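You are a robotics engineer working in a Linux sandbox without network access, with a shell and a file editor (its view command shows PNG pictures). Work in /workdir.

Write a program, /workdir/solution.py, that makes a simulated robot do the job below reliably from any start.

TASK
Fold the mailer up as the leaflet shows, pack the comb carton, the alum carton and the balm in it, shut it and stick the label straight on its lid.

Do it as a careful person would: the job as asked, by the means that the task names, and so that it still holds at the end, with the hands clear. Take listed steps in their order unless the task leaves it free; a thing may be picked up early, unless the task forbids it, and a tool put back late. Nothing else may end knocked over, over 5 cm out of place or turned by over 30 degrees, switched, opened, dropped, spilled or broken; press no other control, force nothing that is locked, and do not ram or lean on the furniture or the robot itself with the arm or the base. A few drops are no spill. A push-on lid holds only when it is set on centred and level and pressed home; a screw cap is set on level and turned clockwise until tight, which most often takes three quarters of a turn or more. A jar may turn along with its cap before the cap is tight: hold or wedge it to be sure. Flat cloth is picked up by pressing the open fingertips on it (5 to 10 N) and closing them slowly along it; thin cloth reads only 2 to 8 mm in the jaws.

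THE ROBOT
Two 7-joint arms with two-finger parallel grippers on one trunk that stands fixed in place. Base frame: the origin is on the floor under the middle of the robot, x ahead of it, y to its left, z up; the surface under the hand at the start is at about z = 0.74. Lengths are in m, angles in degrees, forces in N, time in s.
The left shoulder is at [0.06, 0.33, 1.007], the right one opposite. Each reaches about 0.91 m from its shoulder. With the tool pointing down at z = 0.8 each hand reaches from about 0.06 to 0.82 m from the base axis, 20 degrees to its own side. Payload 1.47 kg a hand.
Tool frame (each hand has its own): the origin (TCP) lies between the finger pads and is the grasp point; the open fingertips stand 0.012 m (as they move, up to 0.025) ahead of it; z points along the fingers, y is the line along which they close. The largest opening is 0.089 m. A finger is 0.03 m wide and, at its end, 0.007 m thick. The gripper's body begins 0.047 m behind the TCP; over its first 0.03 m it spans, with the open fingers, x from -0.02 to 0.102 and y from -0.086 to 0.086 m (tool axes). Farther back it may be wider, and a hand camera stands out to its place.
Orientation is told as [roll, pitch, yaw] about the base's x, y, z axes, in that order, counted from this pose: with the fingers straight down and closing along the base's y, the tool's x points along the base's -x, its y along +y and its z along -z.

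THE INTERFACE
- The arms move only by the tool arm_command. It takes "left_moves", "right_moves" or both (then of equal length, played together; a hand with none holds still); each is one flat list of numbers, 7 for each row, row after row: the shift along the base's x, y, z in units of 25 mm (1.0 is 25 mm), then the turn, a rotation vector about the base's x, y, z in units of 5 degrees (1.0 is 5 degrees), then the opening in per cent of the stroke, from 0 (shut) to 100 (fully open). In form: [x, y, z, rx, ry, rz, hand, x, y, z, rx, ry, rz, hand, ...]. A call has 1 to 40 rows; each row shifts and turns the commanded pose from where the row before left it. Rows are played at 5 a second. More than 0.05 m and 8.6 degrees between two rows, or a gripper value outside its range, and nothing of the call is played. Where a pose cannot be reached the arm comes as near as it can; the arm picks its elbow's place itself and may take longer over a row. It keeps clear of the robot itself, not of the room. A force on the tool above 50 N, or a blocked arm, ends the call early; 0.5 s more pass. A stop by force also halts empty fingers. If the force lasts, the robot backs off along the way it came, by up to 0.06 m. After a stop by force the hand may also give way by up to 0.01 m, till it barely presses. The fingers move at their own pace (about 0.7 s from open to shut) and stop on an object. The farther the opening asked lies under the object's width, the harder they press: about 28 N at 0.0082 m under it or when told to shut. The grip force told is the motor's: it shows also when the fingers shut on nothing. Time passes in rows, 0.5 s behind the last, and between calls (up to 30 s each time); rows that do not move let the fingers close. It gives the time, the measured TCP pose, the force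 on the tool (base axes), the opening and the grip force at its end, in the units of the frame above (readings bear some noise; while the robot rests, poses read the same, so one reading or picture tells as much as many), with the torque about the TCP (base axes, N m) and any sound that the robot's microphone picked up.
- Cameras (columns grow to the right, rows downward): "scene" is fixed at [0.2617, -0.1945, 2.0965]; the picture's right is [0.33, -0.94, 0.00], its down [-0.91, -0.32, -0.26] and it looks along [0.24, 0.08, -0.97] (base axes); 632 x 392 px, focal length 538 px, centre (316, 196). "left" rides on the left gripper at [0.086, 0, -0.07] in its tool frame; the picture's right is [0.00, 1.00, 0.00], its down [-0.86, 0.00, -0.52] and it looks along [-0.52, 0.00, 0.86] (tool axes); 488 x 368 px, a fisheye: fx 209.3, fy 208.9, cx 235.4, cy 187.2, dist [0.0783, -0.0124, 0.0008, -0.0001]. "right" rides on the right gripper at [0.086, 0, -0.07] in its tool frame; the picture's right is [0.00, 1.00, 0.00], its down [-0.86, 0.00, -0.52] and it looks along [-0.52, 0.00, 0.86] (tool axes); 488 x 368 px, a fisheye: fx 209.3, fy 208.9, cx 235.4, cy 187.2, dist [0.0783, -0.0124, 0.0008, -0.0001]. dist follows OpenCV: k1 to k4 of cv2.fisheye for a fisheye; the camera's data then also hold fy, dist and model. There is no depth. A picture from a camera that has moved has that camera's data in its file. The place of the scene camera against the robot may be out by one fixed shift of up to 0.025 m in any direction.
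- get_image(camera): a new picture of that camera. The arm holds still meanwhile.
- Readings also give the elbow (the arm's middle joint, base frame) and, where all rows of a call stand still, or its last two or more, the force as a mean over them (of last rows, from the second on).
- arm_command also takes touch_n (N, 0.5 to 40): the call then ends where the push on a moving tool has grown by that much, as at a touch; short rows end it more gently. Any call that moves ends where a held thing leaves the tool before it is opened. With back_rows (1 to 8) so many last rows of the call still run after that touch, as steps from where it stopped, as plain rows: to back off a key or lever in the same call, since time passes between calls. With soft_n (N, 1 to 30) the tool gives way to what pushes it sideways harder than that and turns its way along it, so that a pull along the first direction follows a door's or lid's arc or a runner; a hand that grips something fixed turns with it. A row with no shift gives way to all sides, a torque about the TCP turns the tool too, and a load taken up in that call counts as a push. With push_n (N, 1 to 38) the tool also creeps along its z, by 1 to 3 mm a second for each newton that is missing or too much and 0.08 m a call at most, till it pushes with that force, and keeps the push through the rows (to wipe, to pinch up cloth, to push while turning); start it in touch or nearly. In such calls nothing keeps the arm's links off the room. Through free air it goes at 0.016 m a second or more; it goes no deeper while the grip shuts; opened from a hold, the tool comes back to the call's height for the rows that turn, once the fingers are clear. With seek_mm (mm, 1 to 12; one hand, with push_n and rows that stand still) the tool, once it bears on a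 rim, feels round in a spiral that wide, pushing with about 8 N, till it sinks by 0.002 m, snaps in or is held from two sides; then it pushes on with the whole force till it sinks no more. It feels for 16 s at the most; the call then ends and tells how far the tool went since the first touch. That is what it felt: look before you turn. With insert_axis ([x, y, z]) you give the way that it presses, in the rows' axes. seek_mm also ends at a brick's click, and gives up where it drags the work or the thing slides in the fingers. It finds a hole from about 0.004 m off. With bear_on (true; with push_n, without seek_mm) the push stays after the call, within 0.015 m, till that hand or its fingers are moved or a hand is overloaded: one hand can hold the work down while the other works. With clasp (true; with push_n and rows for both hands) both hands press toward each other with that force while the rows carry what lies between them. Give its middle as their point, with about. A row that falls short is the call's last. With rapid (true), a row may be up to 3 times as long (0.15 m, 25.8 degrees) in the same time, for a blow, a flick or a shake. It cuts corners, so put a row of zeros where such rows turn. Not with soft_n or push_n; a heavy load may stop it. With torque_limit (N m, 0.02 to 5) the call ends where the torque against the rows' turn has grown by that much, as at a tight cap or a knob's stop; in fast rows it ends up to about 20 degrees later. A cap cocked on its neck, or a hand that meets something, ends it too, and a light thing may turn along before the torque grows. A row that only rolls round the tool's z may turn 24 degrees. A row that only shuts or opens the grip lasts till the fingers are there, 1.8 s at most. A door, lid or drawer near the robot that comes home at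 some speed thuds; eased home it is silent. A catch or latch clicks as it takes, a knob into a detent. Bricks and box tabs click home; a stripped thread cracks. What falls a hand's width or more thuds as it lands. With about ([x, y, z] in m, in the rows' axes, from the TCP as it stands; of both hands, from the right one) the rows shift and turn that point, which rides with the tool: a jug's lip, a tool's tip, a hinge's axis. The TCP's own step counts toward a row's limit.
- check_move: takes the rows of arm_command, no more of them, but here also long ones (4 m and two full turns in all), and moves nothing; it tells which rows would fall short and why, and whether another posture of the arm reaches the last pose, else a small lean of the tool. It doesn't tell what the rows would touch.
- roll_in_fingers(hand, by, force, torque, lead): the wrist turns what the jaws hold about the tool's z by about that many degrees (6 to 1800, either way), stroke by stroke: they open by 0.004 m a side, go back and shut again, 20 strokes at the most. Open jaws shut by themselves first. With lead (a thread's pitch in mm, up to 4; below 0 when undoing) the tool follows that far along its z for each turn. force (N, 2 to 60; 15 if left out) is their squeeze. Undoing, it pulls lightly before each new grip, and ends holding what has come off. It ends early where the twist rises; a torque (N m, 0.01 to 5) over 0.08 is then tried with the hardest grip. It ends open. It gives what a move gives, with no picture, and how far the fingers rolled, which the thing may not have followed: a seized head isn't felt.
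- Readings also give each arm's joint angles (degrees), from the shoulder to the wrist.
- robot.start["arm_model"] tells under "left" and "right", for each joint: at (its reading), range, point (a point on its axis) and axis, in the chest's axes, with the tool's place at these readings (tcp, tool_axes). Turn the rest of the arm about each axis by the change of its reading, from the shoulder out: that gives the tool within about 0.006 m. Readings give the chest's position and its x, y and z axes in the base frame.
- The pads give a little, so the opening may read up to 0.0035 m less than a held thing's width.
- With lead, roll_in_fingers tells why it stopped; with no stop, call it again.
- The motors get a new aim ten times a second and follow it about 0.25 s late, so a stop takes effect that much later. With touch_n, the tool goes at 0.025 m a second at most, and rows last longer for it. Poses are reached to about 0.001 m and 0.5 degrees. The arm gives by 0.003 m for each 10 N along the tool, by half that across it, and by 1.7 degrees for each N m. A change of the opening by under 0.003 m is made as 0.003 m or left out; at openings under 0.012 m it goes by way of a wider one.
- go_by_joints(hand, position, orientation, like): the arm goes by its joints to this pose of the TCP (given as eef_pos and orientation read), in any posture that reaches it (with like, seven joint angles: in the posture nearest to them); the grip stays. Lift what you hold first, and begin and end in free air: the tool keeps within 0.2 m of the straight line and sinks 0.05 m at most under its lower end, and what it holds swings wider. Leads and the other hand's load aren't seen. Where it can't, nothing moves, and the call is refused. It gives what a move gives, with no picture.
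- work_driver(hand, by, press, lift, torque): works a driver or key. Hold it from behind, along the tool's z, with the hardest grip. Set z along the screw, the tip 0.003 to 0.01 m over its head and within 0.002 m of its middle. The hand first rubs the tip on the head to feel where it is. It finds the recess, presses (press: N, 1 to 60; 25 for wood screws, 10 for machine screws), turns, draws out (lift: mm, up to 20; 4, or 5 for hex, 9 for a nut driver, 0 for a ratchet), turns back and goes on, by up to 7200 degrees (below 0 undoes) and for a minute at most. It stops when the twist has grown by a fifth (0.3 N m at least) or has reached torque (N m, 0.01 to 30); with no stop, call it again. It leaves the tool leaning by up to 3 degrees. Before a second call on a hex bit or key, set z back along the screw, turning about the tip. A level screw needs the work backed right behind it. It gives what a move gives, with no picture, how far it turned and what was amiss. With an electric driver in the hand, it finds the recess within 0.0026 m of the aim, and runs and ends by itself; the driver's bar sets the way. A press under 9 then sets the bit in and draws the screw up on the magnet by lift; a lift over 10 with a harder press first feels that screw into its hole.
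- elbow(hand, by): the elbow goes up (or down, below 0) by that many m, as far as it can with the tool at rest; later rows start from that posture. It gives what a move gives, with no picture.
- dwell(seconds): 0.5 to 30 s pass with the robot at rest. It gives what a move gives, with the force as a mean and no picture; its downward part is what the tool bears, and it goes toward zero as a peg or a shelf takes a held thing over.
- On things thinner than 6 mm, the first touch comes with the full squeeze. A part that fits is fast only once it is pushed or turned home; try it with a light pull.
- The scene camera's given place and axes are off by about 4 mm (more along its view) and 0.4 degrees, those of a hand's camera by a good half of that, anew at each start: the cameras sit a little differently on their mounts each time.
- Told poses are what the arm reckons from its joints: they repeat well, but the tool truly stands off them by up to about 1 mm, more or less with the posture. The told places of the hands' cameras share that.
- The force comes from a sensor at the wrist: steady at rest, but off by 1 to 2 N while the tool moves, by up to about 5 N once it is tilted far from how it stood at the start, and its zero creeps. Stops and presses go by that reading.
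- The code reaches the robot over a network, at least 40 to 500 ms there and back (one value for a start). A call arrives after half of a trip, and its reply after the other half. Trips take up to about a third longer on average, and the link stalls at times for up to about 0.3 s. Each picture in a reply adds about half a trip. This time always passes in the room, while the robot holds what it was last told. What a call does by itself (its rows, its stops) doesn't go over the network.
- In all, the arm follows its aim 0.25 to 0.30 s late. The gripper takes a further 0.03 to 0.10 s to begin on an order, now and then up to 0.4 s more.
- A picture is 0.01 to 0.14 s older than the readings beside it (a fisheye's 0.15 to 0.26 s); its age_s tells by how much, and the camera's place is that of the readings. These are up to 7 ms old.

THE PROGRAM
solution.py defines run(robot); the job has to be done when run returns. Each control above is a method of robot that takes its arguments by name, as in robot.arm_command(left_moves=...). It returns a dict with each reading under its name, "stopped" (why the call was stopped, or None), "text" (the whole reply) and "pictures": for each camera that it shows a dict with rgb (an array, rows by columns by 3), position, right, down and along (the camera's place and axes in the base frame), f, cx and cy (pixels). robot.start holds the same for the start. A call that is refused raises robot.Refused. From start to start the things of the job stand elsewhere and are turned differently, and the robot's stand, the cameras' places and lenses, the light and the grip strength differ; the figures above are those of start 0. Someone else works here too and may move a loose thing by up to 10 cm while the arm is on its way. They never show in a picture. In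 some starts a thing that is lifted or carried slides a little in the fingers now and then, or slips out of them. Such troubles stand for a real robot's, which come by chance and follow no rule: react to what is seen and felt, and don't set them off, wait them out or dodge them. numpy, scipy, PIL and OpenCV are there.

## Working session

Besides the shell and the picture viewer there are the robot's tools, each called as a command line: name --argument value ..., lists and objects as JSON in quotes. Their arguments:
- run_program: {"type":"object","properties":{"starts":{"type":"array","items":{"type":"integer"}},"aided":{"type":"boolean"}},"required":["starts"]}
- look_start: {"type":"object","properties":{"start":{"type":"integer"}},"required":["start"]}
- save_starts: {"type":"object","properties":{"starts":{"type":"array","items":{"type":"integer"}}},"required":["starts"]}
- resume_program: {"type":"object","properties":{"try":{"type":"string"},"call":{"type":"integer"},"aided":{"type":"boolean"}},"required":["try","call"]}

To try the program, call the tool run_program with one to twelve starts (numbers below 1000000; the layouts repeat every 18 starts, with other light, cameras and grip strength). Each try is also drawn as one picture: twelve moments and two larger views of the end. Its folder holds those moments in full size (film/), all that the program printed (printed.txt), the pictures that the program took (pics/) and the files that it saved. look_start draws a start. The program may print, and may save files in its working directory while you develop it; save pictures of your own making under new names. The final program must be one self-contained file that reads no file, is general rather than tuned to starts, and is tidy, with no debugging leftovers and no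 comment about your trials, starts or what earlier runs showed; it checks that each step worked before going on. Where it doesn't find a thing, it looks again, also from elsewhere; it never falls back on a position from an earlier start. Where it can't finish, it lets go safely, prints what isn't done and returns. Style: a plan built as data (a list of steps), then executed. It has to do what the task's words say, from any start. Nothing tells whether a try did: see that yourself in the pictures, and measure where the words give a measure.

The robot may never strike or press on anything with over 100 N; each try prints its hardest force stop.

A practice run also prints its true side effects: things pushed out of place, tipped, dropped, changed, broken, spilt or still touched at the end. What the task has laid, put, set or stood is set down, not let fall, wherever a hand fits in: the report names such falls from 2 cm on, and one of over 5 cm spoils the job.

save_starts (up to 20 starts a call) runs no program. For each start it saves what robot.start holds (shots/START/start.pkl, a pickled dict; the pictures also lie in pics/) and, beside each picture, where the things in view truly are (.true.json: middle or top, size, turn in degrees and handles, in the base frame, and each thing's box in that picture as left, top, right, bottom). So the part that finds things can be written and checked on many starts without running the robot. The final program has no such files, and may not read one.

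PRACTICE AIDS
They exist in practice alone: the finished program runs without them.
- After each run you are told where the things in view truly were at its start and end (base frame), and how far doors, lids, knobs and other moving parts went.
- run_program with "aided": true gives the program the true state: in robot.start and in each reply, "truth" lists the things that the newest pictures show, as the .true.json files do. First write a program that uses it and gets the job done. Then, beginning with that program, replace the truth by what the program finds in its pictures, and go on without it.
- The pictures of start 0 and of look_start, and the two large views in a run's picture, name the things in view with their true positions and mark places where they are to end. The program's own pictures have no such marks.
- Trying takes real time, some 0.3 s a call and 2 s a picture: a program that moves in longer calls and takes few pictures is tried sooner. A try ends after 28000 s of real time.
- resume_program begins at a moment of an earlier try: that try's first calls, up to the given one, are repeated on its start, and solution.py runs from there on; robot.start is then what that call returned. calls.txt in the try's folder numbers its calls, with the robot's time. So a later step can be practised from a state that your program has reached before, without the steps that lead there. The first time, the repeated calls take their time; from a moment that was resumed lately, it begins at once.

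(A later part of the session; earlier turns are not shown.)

View /tmp/a.png

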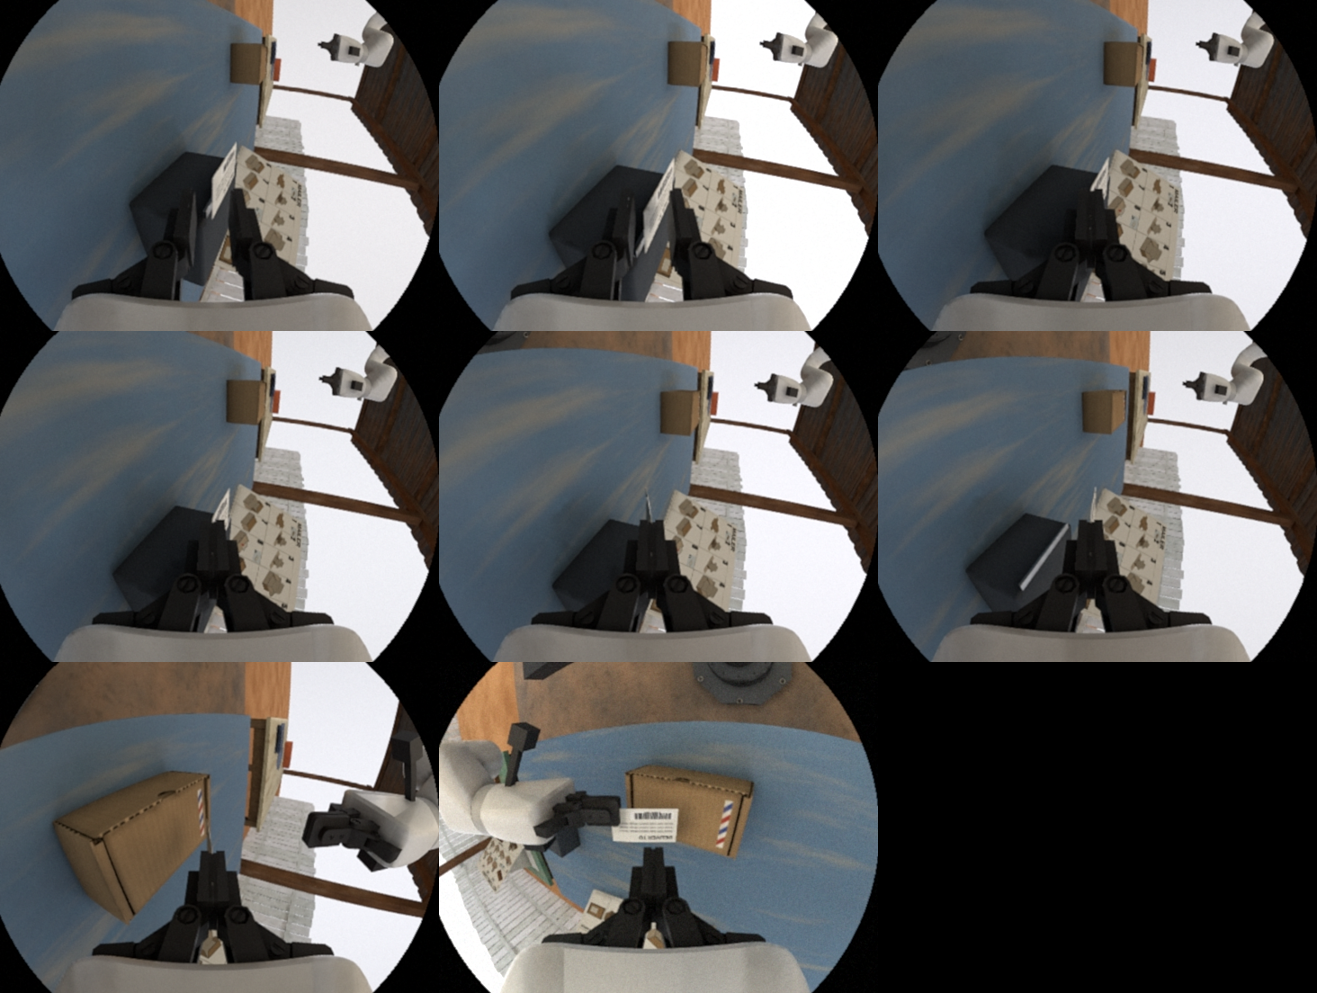

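```bash
cd /workdir; ls; ls dev dev/s; wc -l dev/*.py; cat dev/mk; cat dev/lib.py
```

```text
__pycache__
dev
pics
runs
shots
solution.py
start0
dev:
cam.py
chk.py
e1.py
e2.py
e3.py
e4.py
e5.py
e6.py
e7.py
f1.py
geo.py
last
lib.py
lib0.py
mk
py
s
sheet
st1.py
st2.py
st3.py
st4.py
st5.py
st6.py
st7.py
und.py

dev/s:
t.py
   35 dev/cam.py
   35 dev/chk.py
   18 dev/e1.py
   25 dev/e2.py
   19 dev/e3.py
   23 dev/e4.py
   36 dev/e5.py
   18 dev/e6.py
   37 dev/e7.py
   35 dev/f1.py
  117 dev/geo.py
  148 dev/lib.py
   94 dev/lib0.py
   52 dev/st1.py
   53 dev/st2.py
    9 dev/st3.py
   28 dev/st4.py
   24 dev/st5.py
   51 dev/st6.py
    9 dev/st7.py
    9 dev/und.py
  875 total
#!/bin/bash
# mk OFFSET stage,stage
cd /workdir/dev; (cat lib.py st[0-9].py; echo "OFFSET=$1; STAGES=[$2]") > ../solution.py; python -m py_compile ../solution.py
import numpy as np, cv2
from scipy.spatial.transform import Rotation as Rot
_LOG=open('log.txt','w')
def log(*a,**k): print(*a,**k,file=_LOG,flush=True)
R0=np.diag([-1.,1.,-1.]); X,Y,Z=np.eye(3); H=('left','right'); SIDE={'left':-1,'right':1}
def unit(v): v=np.array(v,float); return v/np.linalg.norm(v)
def rot(ax,deg): return Rot.from_rotvec(unit(ax)*np.radians(deg)).as_matrix()
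def rpy2R(o): return Rot.from_euler('xyz',o,degrees=True).as_matrix()@R0
def R2rpy(R): return Rot.from_matrix(R@R0.T).as_euler('xyz',degrees=True)
def sind(a): return np.sin(np.radians(a))
def cosd(a): return np.cos(np.radians(a))
def tipz(w): return 55*np.sqrt(1-((w/2-9)/55)**2)-29.9
def tool(back,cam):
    """back: direction tip->wrist, cam: rough direction of the camera"""
    z=-unit(back); x=unit(np.array(cam,float)-z*np.dot(z,cam)); return np.array([x,np.cross(z,x),z]).T
def split(R,h,p):
    b=-R[:,2]; ax=np.cross(Z,b); n=np.linalg.norm(ax)
    sw=ax/n*np.arctan2(n,b[2]) if n>1e-9 else np.zeros(3)
    x=Rot.from_rotvec(-sw).apply(R[:,0]); t=np.degrees(np.arctan2(-x[1],-x[0]))
    d=p+b*247-[60,-330*SIDE[h],0]; lo=np.degrees(np.arctan2(d[1],d[0]))-360
    return sw,(t-lo)%360+lo
def join(sw,t): return Rot.from_rotvec(sw).as_matrix()@rot(Z,t)@R0
class Fail(Exception): pass
class Frame:
    def __init__(s,c,yaw): s.c=np.array([c[0],c[1],740.]); s.R=rot(Z,yaw); s.yaw=yaw
    def P(s,p): return s.c+s.R@np.array(p,float)
    def inv(s,p): return s.R.T@(np.array(p)-s.c)
    def W(s,p,R,w=0,off=(0,0,0)):
        Rw=s.R@R
        return (s.P(p)-Rw@(np.array(off,float)+[0,0,tipz(w)]),Rw,w)
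    def T(s,W): return (s.P(W[0]),s.R@W[1],W[2])
O=Frame((0,0),0); O.c[2]=0
class Bot:
    def __init__(s,robot):
        s.r=robot; s.last=robot.start; s.p={}; s.R={}; s.w={}; s.T={}; s.shown={}; s.held={h:False for h in H}; s.seen(robot.start)
        for h in H: s.sync(h); s.w[h]=s.gap(h) if s.gap(h)>4 else 0
    def seen(s,r):
        for t in r.get('truth',[]): s.T[t['name']]=t
    def pos(s,h): return np.array(s.last[h+'_eef_pos'])*1000
    def ori(s,h): return rpy2R(s.last[h+'_orientation'])
    def F(s,h): return np.array(s.last[h+'_contact_force'])
    def gap(s,h): return min(88.8,s.last[h+'_opening']*1000)
    def sync(s,h): s.p[h]=s.pos(h); s.R[h]=s.ori(h)
    def tip(s,h,off=(0,0,0)): return s.pos(h)+s.ori(h)@(np.array(off,float)+[0,0,tipz(s.gap(h))])
    def notes(s): return [l for l in s.last['text'].split('\n') if ':' not in l[:28] and 'joints allow' not in l and l.strip()]
    def move(s,step=40,ang=8.,left=None,right=None,soft=False,**kw):
        paths={h:w for h,w in (('left',left),('right',right)) if w}
        cur={h:(s.p[h],s.R[h],s.w[h]) for h in paths}; out={h:[] for h in paths}
        for i in range(len(next(iter(paths.values())))):
            tg={}; k=1
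            for h in paths:
                p,R,w=[c if x is None else x for x,c in zip(paths[h][i],cur[h])]
                d=np.array(p,float)-cur[h][0]; rv=Rot.from_matrix(R@cur[h][1].T).as_rotvec(degrees=True)
                tg[h]=(np.array(p,float),R,w,d,rv); k=max(k,int(np.ceil(np.linalg.norm(d)/step-1e-6)),int(np.ceil(np.linalg.norm(rv)/ang-1e-6)))
            for h in paths:
                p,R,w,d,rv=tg[h]; out[h]+=[[*(d/k/25),*(rv/k/5),min(100,w/0.888)]]*k; cur[h]=(p,R,w)
        for a in range(0,len(next(iter(out.values()))),40):
            s.last=s.r.arm_command(**{h+'_moves':[float(x) for r in out[h][a:a+40] for x in r] for h in out},**kw); s.seen(s.last)
            if s.last['stopped']: break
        if 'held thing left' in (s.last['stopped'] or '') and not any(s.held[h] for h in paths):
            log('  (left the tool)')
            for h in paths: s.sync(h)
            return s.move(step,ang,soft=soft,**{h:[cur[h]] for h in paths},**kw)
        for h in paths: s.p[h],s.R[h],s.w[h]=cur[h]
        if s.last['stopped']:
            for h in paths: s.sync(h)
            if 'touch_n' not in kw: log('STOP',s.last['stopped'][:200]); s.say(); raise Fail()
        for h in paths:
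            if 'push_n' in kw: s.sync(h)
            e=np.linalg.norm(s.pos(h)-s.p[h]); a=np.degrees(Rot.from_matrix(s.ori(h)@s.R[h].T).magnitude())
            if e>10 or a>4:
                log('SHORT',h,round(e,1),round(a,1),s.notes()); s.say(); s.sync(h)
                if not soft: raise Fail()
        return s.last
    def go(s,h,*ws,**kw): return s.move(**{h:list(ws)},**kw)
    def by(s,h,d,**kw): return s.go(h,(s.p[h]+d,None,None),**kw)
    def leave(s,h,d):
        s.last=s.r.arm_command(**{h+'_moves':[float(x) for x in [*(np.array(d)/25/3),0,0,0,min(100,s.w[h]/.888)]*3]}); s.seen(s.last); s.sync(h)
    def grip(s,h,w): return s.go(h,(None,None,w))
    def fly(s,h,W,z=None):
        """transit: up to z, across with unwrapped twist, down"""
        p,R,w=W; z=max(s.p[h][2],p[2]) if z is None else z
        (a,t0),(c,t1)=split(s.R[h],h,s.p[h]),split(R,h,p); n=int(abs(t1-t0)/30)+2
        p0=np.r_[s.p[h][:2],max(z,s.p[h][2])]; p1=np.r_[p[:2],max(z,p[2])]
        s.go(h,(p0,None,None),*[(p0+(p1-p0)*f,join(a+(c-a)*f,t0+(t1-t0)*f),w) for f in np.linspace(0,1,n)[1:]])
        if abs(s.swivel(h))>15: a=s.swivel(h); s.last=s.r.elbow(hand=h,by=0.3); s.seen(s.last); log('  elbow',h,round(a),'->',round(s.swivel(h)),s.last[h+'_joint angles'])
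        s.go(h,W)
    def swivel(s,h):
        sh=np.array([60,-330*SIDE[h],1007.]); a=unit(s.pos(h)-s.ori(h)[:,2]*247-sh); e=np.array(s.last[h+'_elbow'])*1000-sh; n=unit(np.cross(Z,a))
        return np.degrees(np.arctan2(e@n,e@np.cross(a,n)))
    def home(s,h):
        s.last=s.r.go_by_joints(hand=h,position=[0.40,-0.27*SIDE[h],1.0],orientation=[0,0,180],like=[10*SIDE[h],-15,0,115,0,80,10*SIDE[h]]); s.seen(s.last); s.sync(h)
    def bear(s,h,n): s.go(h,*[(None,None,None)]*6,push_n=n,bear_on=True,insert_axis=[0,0,-1])
    def say(s):
        for h in H: log(' ',h[0],np.round(s.pos(h),1).tolist(),s.last[h+'_orientation'],'F',s.last[h+'_contact_force'],'w',s.gap(h),s.last[h+'_joint angles'])
    def pic(s,c):
        r=s.r.get_image(camera=c); s.seen(r); s.fresh=r
        return r['pictures'][c]
    def frame(s): m=s.T['mailer']; return Frame(np.array(m['centre'])*1000,m['yaw'])
    def ang(s,n): return s.T[NAMES[n]]['now']
    def st(s,tag='',*pics):
        now={t['name']:t for t in s.last.get('truth',[])}
        for c in pics: s.pic(c); now.update({t['name']:t for t in s.fresh['truth']})
        m=now.get('mailer')
        if m and m['centre'][2]<0.73: log('box fell'); raise Fail()
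        pass; snd=[]
        ch={k:round(now[n]['now']) for k,n in NAMES.items() if n in now}; ch={k:v for k,v in ch.items() if abs(v-s.shown.get(k,0))>1}; s.shown.update(ch)
        log(tag,m and ','.join(str(v) for v in [round(x*1000) for x in m['centre']]+[int(m['yaw']),m['tilt']]),' '.join(f'{k}={v}' for k,v in ch.items()),
            *[h[0].upper()+str(np.round(s.frame().R.T@s.F(h)).astype(int).tolist()).replace(' ','') for h in H if np.linalg.norm(s.F(h))>2.5],*[f'e{h[0]}{s.swivel(h):.0f}' for h in H if abs(s.swivel(h))>20])
NAMES={'fw':'mailer front wall','bw':'mailer back wall','l':'mailer lid','tf':'mailer tuck flap'}
for _s in H:
    for _k,_n in dict(fe='front ear',be='back ear',lw='lid wing',ow='outer wall',wt='wall top',iw='inner wall').items(): NAMES[_s[0]+_k]=f'mailer {_s} {_n}'
def corner(R,w,d):
    """offset of the fingertip corner that leads in direction d"""
    t=R.T@np.array(d,float); return np.array([15*np.clip(t[0]*30,-1,1),(w/2+7)*np.clip(t[1]*30,-1,1),0])
def press(b,M,h,p,R,n=15,w=0):
    off=corner(R,w,-Z)
    b.fly(h,M.W([p[0],p[1],9],R,w,off),860)
    b.go(h,M.W([p[0],p[1],-4],R,w,off),touch_n=3,step=1); b.bear(h,n)
def need(ok,msg=''):
    if not ok: log('NEED',msg); raise Fail(msg)
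class Hinge:
    """crease through o; the flat panel runs along d and folds toward up"""
    def __init__(s,o,d,up=Z): s.o=np.array(o,float); s.d=unit(d); s.up=unit(up); s.ax=np.cross(s.d,s.up)
    def along(s,t): return cosd(t)*s.d+sind(t)*s.up
    def into(s,t): return cosd(t)*s.up-sind(t)*s.d
    def at(s,t,r,off=1.5): return s.o+r*s.along(t)-off*s.into(t)
    def turn(s,t,p): return s.o+rot(s.ax,t)@(np.array(p,float)-s.o)
def shove(M,G,t,r,R,w=0,off=1.5): return M.W(G.at(t,r,off),R,w,corner(R,w,G.into(t)))
def span(a,c,d=5): return np.linspace(a,c,int(abs(c-a)/d)+2)
def blend(t,ts,vs): return np.array([np.interp(t,ts,c) for c in np.array(vs,float).T])
STILL=(None,None,None)
class Count:
    def __init__(s,r): s._r=r; s.n=OFFSET
    def __getattr__(s,k):
        f=getattr(s._r,k)
        if not callable(f) or k=='Refused': return f
        def g(**kw):
            s.n+=1; r=f(**kw)
            if r.get('heard'): log('   heard',r['heard'],'at',s.n)
            return r
        return g
def run(robot):
    robot=Count(robot); b=Bot(robot)
    try:
        for f in STAGES: log('==',f.__name__,'from call',robot.n); f(b)
        log('== end at call',robot.n)
    except Fail: log('FAILED at call',robot.n)
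```

```bash
cd /workdir/dev; cat st1.py st2.py st3.py
```

```text
def start(b):
    for h in H: b.home(h)
    b.pic('scene'); M=b.frame(); N=Frame(M.c+[-40,0,0],-92); R=tool(Z,Y); h='left'
    b.fly(h,M.W([0,0,6],R,88),860); b.go(h,*[STILL]*8,push_n=8); b.st('on')
    b.go(h,(b.p[h]+N.c-M.c,rot(Z,N.yaw-M.yaw)@b.R[h],None),step=10,ang=3); b.leave(h,[0,0,30]); b.st('dragged')
def edge_lift(b,M,h,G,p,out,N,A,cam,name,down=4):
    w=50; out=unit(out); R=tool(out*sind(5)+Z*cosd(5),cam); off=np.array([0,w/2*np.sign(R[:,1]@out),0])
    edge=lambda:np.round(M.inv(b.tip(h,off)),1).tolist()
    p=np.array(p,float); b.fly(h,M.W(p+8*out+3*Z,R,w,off),850)
    b.go(h,*[STILL]*8,push_n=down,insert_axis=[0,0,-1]); b.st(f'table {edge()}')
    for k in range(4):
        b.go(h,*[STILL]*6,push_n=9,insert_axis=list(M.R@-out)); b.st(f'push {edge()}')
        if b.F(h)@M.R@out>6.5 and (np.array(edge())-p)@out<2: break
    for a,c in zip(A,A[1:]):
        b.by(h,M.R@(G.turn(c,p)-G.turn(a,p)),step=4,push_n=N,insert_axis=list(M.R@rot(G.ax,(a+c)/2)@-out)); b.st(f'up {c} {edge()}'); need(b.ang(name)>c/5)
    b.leave(h,M.R@(out*35-Z*5))
def front(b):
    b.pic('scene'); M=b.frame(); h='right'
    RL=tool([-.6,-.06,.8],[0,1,0])
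    press(b,M,'left',(-5,33),RL,25); b.st('held','scene'); M=b.frame()
    G=Hinge([32,-43.5,1.5],-Y)
    edge_lift(b,M,h,G,[32,-110,0],-Y,9,[0,12,26,42],X,'fw'); b.st('rel'); need(b.ang('fw')>8); M=b.frame()
    R=tool([0,-sind(35),cosd(35)],X)
    b.go(h,*[M.W(p,R,26,(0,13,0)) for p in [[32,-125,20],[32,-125,6],[32,-107,6]]+[G.at(t,66.5)+[0,4,-6] for t in (20,30,45,60,75)]]); b.st('75')
    b.by(h,M.R@[0,-65,-20]); b.st('rel'); need(b.ang('fw')>25)
    M=b.frame()
    G=Hinge([45,-43.5,1.5],-Y)
    def W(t): a=np.interp(t,[0,40,90,140],[60,55,15,0]); return shove(M,G,t,57.5,tool([.2,-sind(a),cosd(a)],Y))
    b.fly(h,M.W([40,-125,20],tool([.1,-sind(45),cosd(45)],Y),0,(15,0,0)),860)
    b.go(h,*[W(t) for t in span(30,155)],STILL); b.st('over')
    b.go(h,*[W(t) for t in span(155,75,10)]); b.by(h,[0,0,80]); b.st('rel')
    b.leave('left',[0,0,30]); b.by('left',[0,0,100])
def back(b):
    h='right'; b.fly(h,(np.array([400,-270,1000.]),b.R[h],0)); b.st('','scene'); M=b.frame()
    RL=tool([-.2,0,1],-X)
    press(b,M,'left',(-25,-2),RL,25); b.st('held','scene'); M=b.frame()
    G=Hinge([0,43.5,1.5],Y)
    edge_lift(b,M,h,G,[90,180.6,0],[.337,.941,0],6,[0,10,25,42,60],[.941,-.337,0],'bw',7); b.st('rel'); need(b.ang('bw')>10)
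def WB(t):
    G=Hinge([50,43.5,1.5],Y); R=tool([sind(38),0,cosd(38)],Y); r=np.interp(t,[90,125],[168,110])
    return O.W(G.at(t,r,np.interp(t,[0,40,88],[30,26,1.5])),R,0,(-15,np.interp(t,[90,105],[-7,7]),0))
def back2(b):
    h='right'; M=b.frame(); W=lambda t:M.T(WB(t)); p=W(14)
    b.fly(h,(p[0]+M.R@[45,0,0],p[1],0),900); b.go(h,p); b.st('under')
    b.go(h,*[W(t) for t in span(14,76)],STILL); b.st('76')
    b.go(h,*[W(t) for t in span(76,30,10)]); b.st('rel')
    b.leave('left',[0,0,30]); b.by('left',[0,0,70]); M=b.frame()
    press(b,M,'left',(-190,0),tool([-.15,0,1],-X),25,52); b.st('held'); M=b.frame()
    for a,c in ((30,90),(90,120),(120,143)):
        b.go(h,*[W(t) for t in span(a,c)],STILL); b.st(f'{c}')
    b.go(h,*[W(t) for t in span(143,60,10)]); b.st('rel')
    b.by(h,M.R@[60,0,20]); b.leave('left',[0,0,30]); b.by('left',[0,0,100]); b.st('done','scene'); b.say()
def Whold(s,w=0,u=52):
    """s: side of the holder"""
    R=tool([s*sind(15),0,cosd(15)],[s,0,0]); return O.W([s*u,-43.5,30],R,w)
def ori(s,a,f,tw): return Rot.from_rotvec([f,s*a,0],degrees=True).as_matrix()@rot(Z,s*tw)@tool(Z,-Y)
def blade(R,c,n):
    P=np.array([[x,y,z] for x in (-15,15) for y,z in ((-7,0),(7,0),(-13,-11),(13,-11))])@R.T
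    return O.W(c-n*(P@n).max(),R)
def Wear(s,e,t,wall):
    R=ori(s,38,np.interp(t,[40,90],[0,12]),-90) if e>0 else ori(s,35,0,-90)
    Gw=Hinge([s*80,e*43.5,1.5],e*Y); G=Hinge(Gw.at(wall,26 if e>0 else 34,0),s*X,Gw.into(wall))
    r=np.interp(t,[0,45,90,140],[29,34,33,28]) if e>0 else 28
    y=np.sign(R[1,1])*e*np.interp(t,[75,105],[-7,7])
    return O.W(G.at(t,r,1.5+4*abs(cosd(t))*(t>90)),R,0,(15,y,0))
def lifted(W,d): return (W[0]+d,W[1],W[2])
def Wside(s,t):
    """t: direction of the inner wall, 0 flat, 90 up, 270 home"""
    tau=np.interp(t,[0,120,180,215,240],[40,40,20,10,0]); R=rot(Y,s*tau)@tool([0,-np.interp(t,[60,140],[0,.2]),1],Y); y=np.sign(R[0,1])*s
    if t<=90:
        G=Hinge([s*83.2,-15,1.5],s*X); r=100; gap=max(0,(135-r)*np.tan(np.radians(40-t)))
        return O.W(G.at(t,r,1.5+gap),R,0,(0,-7*y,0))
    G=Hinge([s*79.7,-15,67],s*X); p=G.at(t,np.interp(t,[90,150],[34.5,47]),5); k=np.interp(t,[150,170],[7,0])
    w=np.interp(t,[90,140],[0,48]) if t<140 else max(48*(t<180),(np.interp(t,[225,245],[84.7,88])-s*p[0])/cosd(tau))
    p[2]+=np.interp(t,[245,262,270,275],[0,6,6,3])
    return O.W(p+R[:,2]*-3*np.clip((t-60)/80,0,1),R,w,(0,-(w/2+k)*y,0))
def rolled(W,s,piv,a):
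    G=Hinge([-s*piv,0,0],s*X); return (G.turn(a,W[0]),rot(G.ax,a)@W[1],W[2])
def take(b,s,u=52):
    h=H[s>0]; M=b.frame()
    b.fly(h,M.T(lifted(Whold(s,44,u),[0,-6,45])),900); b.go(h,M.T(lifted(Whold(s,44,u),[0,-6,0])))
    b.go(h,M.T(Whold(s,14,u))); b.grip(h,0); b.st(f'grip {b.gap(h)}')
    b.go(h,*[STILL]*6,push_n=4,insert_axis=[0,0,-1]); b.st('down','scene')
def ears(b,s):
    h=H[s>0]; M=b.frame()
    for e,wall,top in ((1,67,145),(-1,90,166)):
        W=lambda t:M.T(Wear(s,e,t,wall)); p=lifted(W(-20),M.R@[0,e*10,0])
        b.fly(h,lifted(p,M.R@[s*35,0,60]),900); b.go(h,p); b.st('behind')
        for a,c in ((-20,30),(30,60),(60,90),(90,top)): b.go(h,*[W(t) for t in span(a,c,10)],STILL); b.st(f'{c}')
        b.go(h,*[W(t) for t in span(top,top/2,15)]); b.by(h,M.R@[s*40,0,60]); b.st('rel')
def side(b,s):
    h,g=H[s>0],H[s<0]; M=b.frame(); piv,a=(218,11) if s<0 else (85,22)
    P=(M.inv(b.p[g]),M.R.T@b.R[g],0); W=lambda t:M.T(Wside(s,t)); t0=35 if s<0 else 52
    end=Hinge([-s*piv,0,0],s*X).turn(a,[s*219,-15,0]); R=Wside(s,0)[1]; y=np.sign(R[0,1])*s
    U=lambda du,dz:M.W(end+[s*du,0,dz],R,0,(0,-7*y,0))
    b.fly(h,U(40,10),930); b.go(g,*[M.T(rolled(P,s,piv,k)) for k in span(0,a)]); b.st('rolled',h)
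    b.go(h,U(20,-40),U(-12,-42)); b.st('under')
    b.move(**{h:[W(t0)],g:[M.T(P)]},step=8); b.st('flat')
    for a,c in ((t0,60),(60,90),(90,140),(140,180),(180,225),(225,245),(245,255),(255,265),(265,275)):
        b.go(h,*[W(t) for t in span(a,c,8 if c<250 else 3)],STILL); b.st(f'{c} w{b.gap(h):.0f}')
    b.grip(h,0); b.st(f'pinch {b.gap(h)}'); b.pic(g)
    b.grip(h,30); b.st('open'); b.by(h,[0,0,70]); b.st('up',h,'scene')
def left1(b):
    b.fly('left',(np.array([400,270,1000.]),b.R['left'],0)); take(b,1); b.by('right',[0,-40,0],step=10); b.by('right',[-45,0,0],step=10); b.st('moved'); ears(b,-1)
def left2(b): side(b,-1)
def seat(b,s=-1):
    h=H[s>0]; M=b.frame(); R=tool([0,-.1,1],Y)
    b.grip(h,0); b.go(h,M.W([s*80,-10,80],R),M.W([s*80,-10,72],R)); b.go(h,*[STILL]*8,push_n=10); b.st('seat'); b.leave(h,[0,0,40]); b.st('off')
def upright(b,s=-1):
    h=H[s>0]; M=b.frame(); G=Hinge([s*50,43.5,1.5],Y); R=ori(s,38,0,180)
    W=lambda t:M.W(G.at(t,170,1.5+25*cosd(t)),R,0,(-15,0,0))
    b.fly(h,lifted(W(45),M.R@[s*70,0,0]),960); b.go(h,W(45)); b.st('behind',H[s<0])
    for a,c in ((45,80),(80,96)): b.go(h,*[W(t) for t in span(a,c)],STILL); b.st(f'{c}')
    b.go(h,*[W(t) for t in span(96,45)]); b.st('rel'); b.by(h,M.R@[s*70,0,0]); b.st('','scene')
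```

```bash
cd /workdir/dev; cat st4.py st5.py st6.py st7.py
```

```text
def Wbrace(s,w=40):
    R=tool([s*sind(12),0,cosd(12)],[s,0,0]); return R,(s*35,6),w
def Wear2(s,e,t,wall):
    R=ori(s,38,np.interp(t,[40,90],[0,12]),-90) if e>0 else ori(s,35,np.interp(t,[90,150],[0,-6]),-90)
    Gw=Hinge([s*80,e*43.5,1.5],e*Y); G=Hinge(Gw.at(wall,np.interp(t,[-20,30,90,140,170],[34,26,17,16,17] if e>0 else [24,20,17,17,17]),0),s*X,Gw.into(wall))
    return blade(R,G.at(t,np.interp(t,[90,150],[29,25])),G.into(t))
def brace(b,s,w=36):
    h=H[s>0]; M=b.frame(); R,p,_=Wbrace(s); off=corner(R,0,-Z)*[1,0,1]
    b.fly(h,M.W([*p,75],R,0,off),900); b.go(h,M.W([*p,12],R,0,off)); b.go(h,M.W([*p,8],R,w,off)); b.st('in')
    b.go(h,M.W([*p,-4],R,w,off),touch_n=3,step=1); b.bear(h,20); b.st('braced',h)
def Wfear(s,t):
    G=Hinge([s*80,-43.5,27],s*X,Y); return blade(ori(s,35,0,-90),G.at(t,29),G.into(t))
def ear(b,s,e):
    h=H[s>0]; M=b.frame(); top=160 if e>0 else 172; wall=b.ang('bw')-2
    W=lambda t:M.T(Wear2(s,e,t,wall if t<0 else np.interp(t,[0,30],[wall,63])) if e>0 else Wfear(s,t)); p=lifted(W(-20),M.R@[s*4,e*10,0])
    b.fly(h,lifted(p,M.R@[s*50,0,50]),900); b.go(h,p); b.st('behind')
    for a,c in ((-20,90),(90,top)): b.go(h,*[W(t) for t in span(a,c,10)],STILL); b.st(f'{c}')
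    b.go(h,*[W(t) for t in span(top,top/2,15)]); b.by(h,M.R@[s*40,0,60]); b.st('rel')
def unbrace(b,s):
    h=H[s>0]; b.leave(h,[0,0,10]); b.grip(h,0); b.by(h,[0,0,110])
def park(b,s): h=H[s>0]; b.fly(h,(np.array([400,-270*s,1000.]),b.R[h],0))
def letgo(b,s): h=H[s>0]; b.grip(h,40); b.by(h,b.R[h][:,2]*-80); b.st('let go','scene')
def allears(b):
    park(b,1); b.st('','scene')
    brace(b,-1); ear(b,1,1); unbrace(b,-1); take(b,-1); b.by('left',[-45,0,0],step=10); b.st('moved','scene'); ear(b,1,-1); letgo(b,-1); park(b,-1)
    brace(b,1); ear(b,-1,1); unbrace(b,1); take(b,1); ear(b,-1,-1)
def side1(b): side(b,-1); seat(b,-1); letgo(b,1); park(b,1)
def side2(b): take(b,-1,38); side(b,1); seat(b,1)
def Wtop(s,dz=0): return O.W([s*84.7,-20,68.2+dz],tool([s*sind(22),0,cosd(22)],[s,0,0]),16,(-6,0,0))
def hold(b,s):
    h=H[s>0]; M=b.frame(); b.fly(h,M.T(lifted(Wtop(s,10),[s*30,-20,40])),1010); b.go(h,M.T(Wtop(s,10))); b.go(h,M.T(Wtop(s,-6)),touch_n=3,step=1); b.bear(h,18); b.st('hold')
def unhold(b,s): h=H[s>0]; b.leave(h,[0,0,15]); b.by(h,b.R[h][:,2]*-70)
def pick(b,name,width,lean):
    h='left'; b.pic('scene'); t=b.T[name]; c=np.array(t['centre'])*1000
    d=rot(Z,t['yaw'])@X if name!='balm' else Y
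    if d[1]<0: d=-d
    R=tool(Z*cosd(lean)+d*sind(lean),d); G=Frame(c,0)
    M=b.frame(); b.go(h,(M.P([M.inv(b.p[h])[0],-50,160]),None,None),(M.P([-270,-50,160]),None,None)); b.fly(h,(M.P([-270,M.inv(c)[1]/2,120]),R,width+22))
    b.fly(h,G.W([0,0,45],R,width+22),850); b.pic(h); b.go(h,G.W([0,0,8],R,width+22)); b.go(h,G.W([0,0,8],R,width+2)); b.grip(h,width-9); b.held[h]=True
    log('picked',name,b.gap(h),b.last['left_gripper_force'])
def put(b,name,width,path,R):
    h='left'; M=b.frame(); W=lambda p:M.W(p,R,width)[:2]+(None,)
    b.by(h,[0,0,35]); q=M.inv(b.p[h]); b.go(h,(M.P([min(q[0],-260),q[1],q[2]]),None,None)); b.fly(h,(M.P([-260,-40,110]),M.R@R,b.w[h])); b.go(h,W(path[0])); b.st('above',h); b.go(h,*[W(p) for p in path[1:]],STILL,step=15); b.st('down','scene'); b.held[h]=False
    b.grip(h,width+5); b.st('open'); b.go(h,*[W(p) for p in path[-2::-1]],step=20); b.st('out',h)
    t=b.T[name]; log(name,np.round(b.frame().inv(np.array(t['centre'])*1000)),t['yaw']-b.frame().yaw,t['tilt'])
RF=tool([0,-sind(15),cosd(15)],-Y)
def pack(b):
    hold(b,1); pick(b,'comb carton',28,0); put(b,'comb carton',28,[(0,-35,90),(0,-6,85),(0,-3,60),(0,-3,23)],tool(Z,-X)); unhold(b,1); park(b,1)
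    pick(b,'alum carton',36,15); put(b,'alum carton',36,[(-27,-15,90),(-27,1,80),(-27,1,28)],RF)
    pick(b,'balm',53,15); put(b,'balm',53,[(27,-15,90),(27,1,80),(27,1,28)],RF)
    park(b,-1); b.st('packed','scene')
def up2(b): upright(b,1); letgo(b,-1)
def Wflap(s,t,w=0,u=54):
    G=Hinge([s*u,43.5,150.1],Z,-Y); return O.W(G.at(t,40,0),tool([s,0,0],-G.along(t)),w)
def flap(b,s=-1):
    h=H[s>0]; M=b.frame(); W=lambda *a:M.T(Wflap(s,*a))
    b.fly(h,(M.P([s*200,0,230]),M.R@tool([s*.5,0,.86],[s,0,0]),40),1000); b.go(h,W(0,40,150)); b.say(); b.go(h,W(0,40)); b.grip(h,0); b.st(f'grip {b.gap(h)}')
    for a,c in ((0,45),(45,90),(90,128)): b.go(h,*[W(t) for t in span(a,c,8)],STILL); b.st(f'{c}')
    b.go(h,*[W(t) for t in span(128,70,8)]); b.grip(h,40); b.st('open'); b.go(h,W(70,40,150)); b.st('out','scene')
    b.go(h,(M.P([s*200,0,230]),M.R@tool([s*.5,0,.86],[s,0,0]),0))
def Wwing(s,t):
    R=ori(s,38,0,-90); G=Hinge([s*72.2,43.5,106],s*X,-Y); y=np.sign(R[1,1])
    if t<=60: return blade(R,G.at(t,38)+[0,0,-4],G.into(t))
    p=G.at(t,np.interp(t,[60,110,150],[40,36,30]),1.5); k=np.interp(t,[60,100],[7,0])
    w=max(0,np.interp(t,[150,180],[48,45])-p[1]-k)
    return O.W(p,R,w,(15,-y*(w/2+k),0))
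def wing(b,s):
    h=H[s>0]; M=b.frame(); W=lambda t:M.T(Wwing(s,t)); p=lifted(W(-20),M.R@[0,8,0])
    b.fly(h,lifted(p,M.R@[s*70,0,30]),1000); b.go(h,p); b.st('behind')
    for A in (span(-20,60,10),[61],span(61,110,8),span(110,150,8),span(150,175,8)): b.go(h,*[W(t) for t in A],STILL); b.st(f'{A[-1]} w{b.gap(h):.0f}')
    b.grip(h,0); b.st(f'pinch {b.gap(h)}')
    b.go(h,*[W(t) for t in span(170,66,12)]); b.by(h,M.R@[s*70,0,30]); b.st('rel',h)
def wings(b):
    hold(b,1); flap(b); wing(b,-1); unhold(b,1); b.st('','scene'); hold(b,-1); wing(b,1)
def Wtuck(s,lam,phi,w=36):
    L=Hinge([s*10,42,65.5],Z,-Y); F=Hinge(L.at(lam,83.5,0),L.along(lam),L.into(lam))
    th=np.interp(lam,[0,58],[-18,18]); R=tool([0,-sind(th),cosd(th)],[s,0,0]); d=np.array([0,cosd(th),sind(th)]); n=L.into(lam)
    a=min(40,((L.at(lam,0)-F.at(phi,0)-d*w)@n)/(F.along(phi)@n)) if phi>110 else 38
    return O.W(F.at(phi,a)+d*(w+np.interp(phi,[90,122],[12,0]))/2,R,w+np.interp(phi,[90,122],[12,0]))
def Wshut(s,lam,r):
    L=Hinge([s*10,42,65.5],Z,-Y); th=np.interp(lam,[60,80],[18,0]); R=tool([0,-sind(th),cosd(th)],[s,0,0]); w=66
    return O.W(L.at(lam,r)-np.array([0,cosd(th),sind(th)])*w/2,R,w)
def tuck(b,s=1):
    h=H[s>0]; M=b.frame(); W=lambda *a:M.T(Wtuck(s,*a))
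    b.fly(h,lifted(W(0,60),[0,0,25]),1010); b.go(h,*[W(0,p) for p in span(60,105)],STILL); b.st('105')
    b.go(h,*[W(0,p) for p in span(105,124)],STILL); b.st('116'); probe(b,h)
    for a,c in ((0,20),(20,40),(40,50),(50,59)): b.go(h,*[W(t,124) for t in span(a,c,3)],STILL); b.st(f'{c}'); probe(b,h)
    W=lambda t:M.T(Wshut(s,t,42))
    for a,c in ((60,61),(61,72),(72,82),(82,90)): b.go(h,*[W(t) for t in span(a,c,3)],STILL); b.st(f'{c}')
    b.by(h,[0,0,25],step=5); b.st('up'); b.go(h,M.W([0,-25,90],tool(Z,[s,0,0]),0)); b.go(h,M.W([0,-25,72],tool(Z,[s,0,0]),0),step=5); b.go(h,*[STILL]*8,push_n=10); b.st(f'pressed {np.round(M.inv(b.tip(h)),1)}')
    b.leave(h,[0,0,40]); b.st('off'); unhold(b,-s); b.last=b.r.dwell(seconds=5); b.st('end',h,'scene')

def probe(b,h):
    M=b.frame(); w=b.gap(h); R=b.ori(h); y=np.sign((M.R.T@R)[1,1])
    A,B=[M.inv(b.tip(h,(0,k*y*w/2,0))) for k in (-1,1)]; lam,phi=b.ang('l'),b.ang('tf')
    L=Hinge([0,43.5,66.6],Z,-Y); F=Hinge(L.at(lam,83.5,0),L.along(lam),L.into(lam))
    log(f'   w={w:.1f}/{b.w[h]:.1f} err',np.round(M.R.T@(b.pos(h)-b.p[h]),1),'A gap',round((F.at(phi,0)-A)@F.into(phi),1),'B gap',round((L.at(lam,0)-B)@L.into(lam),1),lam,phi,b.last[h+'_gripper_force'],np.round(M.inv(np.array(b.T[NAMES['tf']]['pivot'])*1000)-F.o,1))
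def tuck2(b,s=1):
    h=H[s>0]; M=b.frame(); W=lambda *a:M.T(Wtuck(s,*a))
    b.fly(h,lifted(W(0,60),[0,0,25]),1010); b.go(h,*[W(0,p) for p in span(60,105)],STILL); b.st('105'); probe(b,h)
    b.go(h,*[W(0,p) for p in span(105,118)],STILL); b.st('118'); probe(b,h)
    for a,c in ((0,20),(20,40),(40,46),(46,52),(52,57)): b.go(h,*[W(t,118) for t in span(a,c,3)],STILL); b.st(f'{c}'); probe(b,h)
    b.pic(h); b.pic(H[s<0])
def Rlab(tilt,psi=0): return rot(Z,-psi)@tool([cosd(tilt),0,sind(tilt)],-Y)
def label1(b):
    h='right'; park(b,-1); b.pic('scene'); t=b.T['label']; L=Frame(np.array(t['centre'])*1000,t['yaw']); log(t)
    b.fly(h,L.W([110,-18,130],Rlab(60),22),950); b.go(h,L.W([60,-18,82],Rlab(20),22)); b.st('near',h); b.say()
    b.go(h,L.W([48,-18,77],Rlab(20),22),L.W([25,-18,75],Rlab(20),22),step=10); b.st('in',h); b.grip(h,0); b.held[h]=True; b.st(f'grip {b.gap(h)}',h); log(b.T['label'])
    b.by(h,L.R@[0,-15,5],step=3); b.st('pull1',h); log(b.T['label'],b.F(h))
    b.by(h,L.R@[0,-25,10],step=5); b.st('pull2',h); log(b.T['label'],b.F(h))
    b.by(h,L.R@[0,0,40]); b.st('up',h,'scene'); log(b.T['label'])
    M=b.frame(); b.fly(h,M.W([44,-18,130],Rlab(25),0),900); b.fly('left',M.W([-30,-20,190],tool([-.5,0,.86],-Y),0)); b.st('over',h,'left'); log(b.T['label'])
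```

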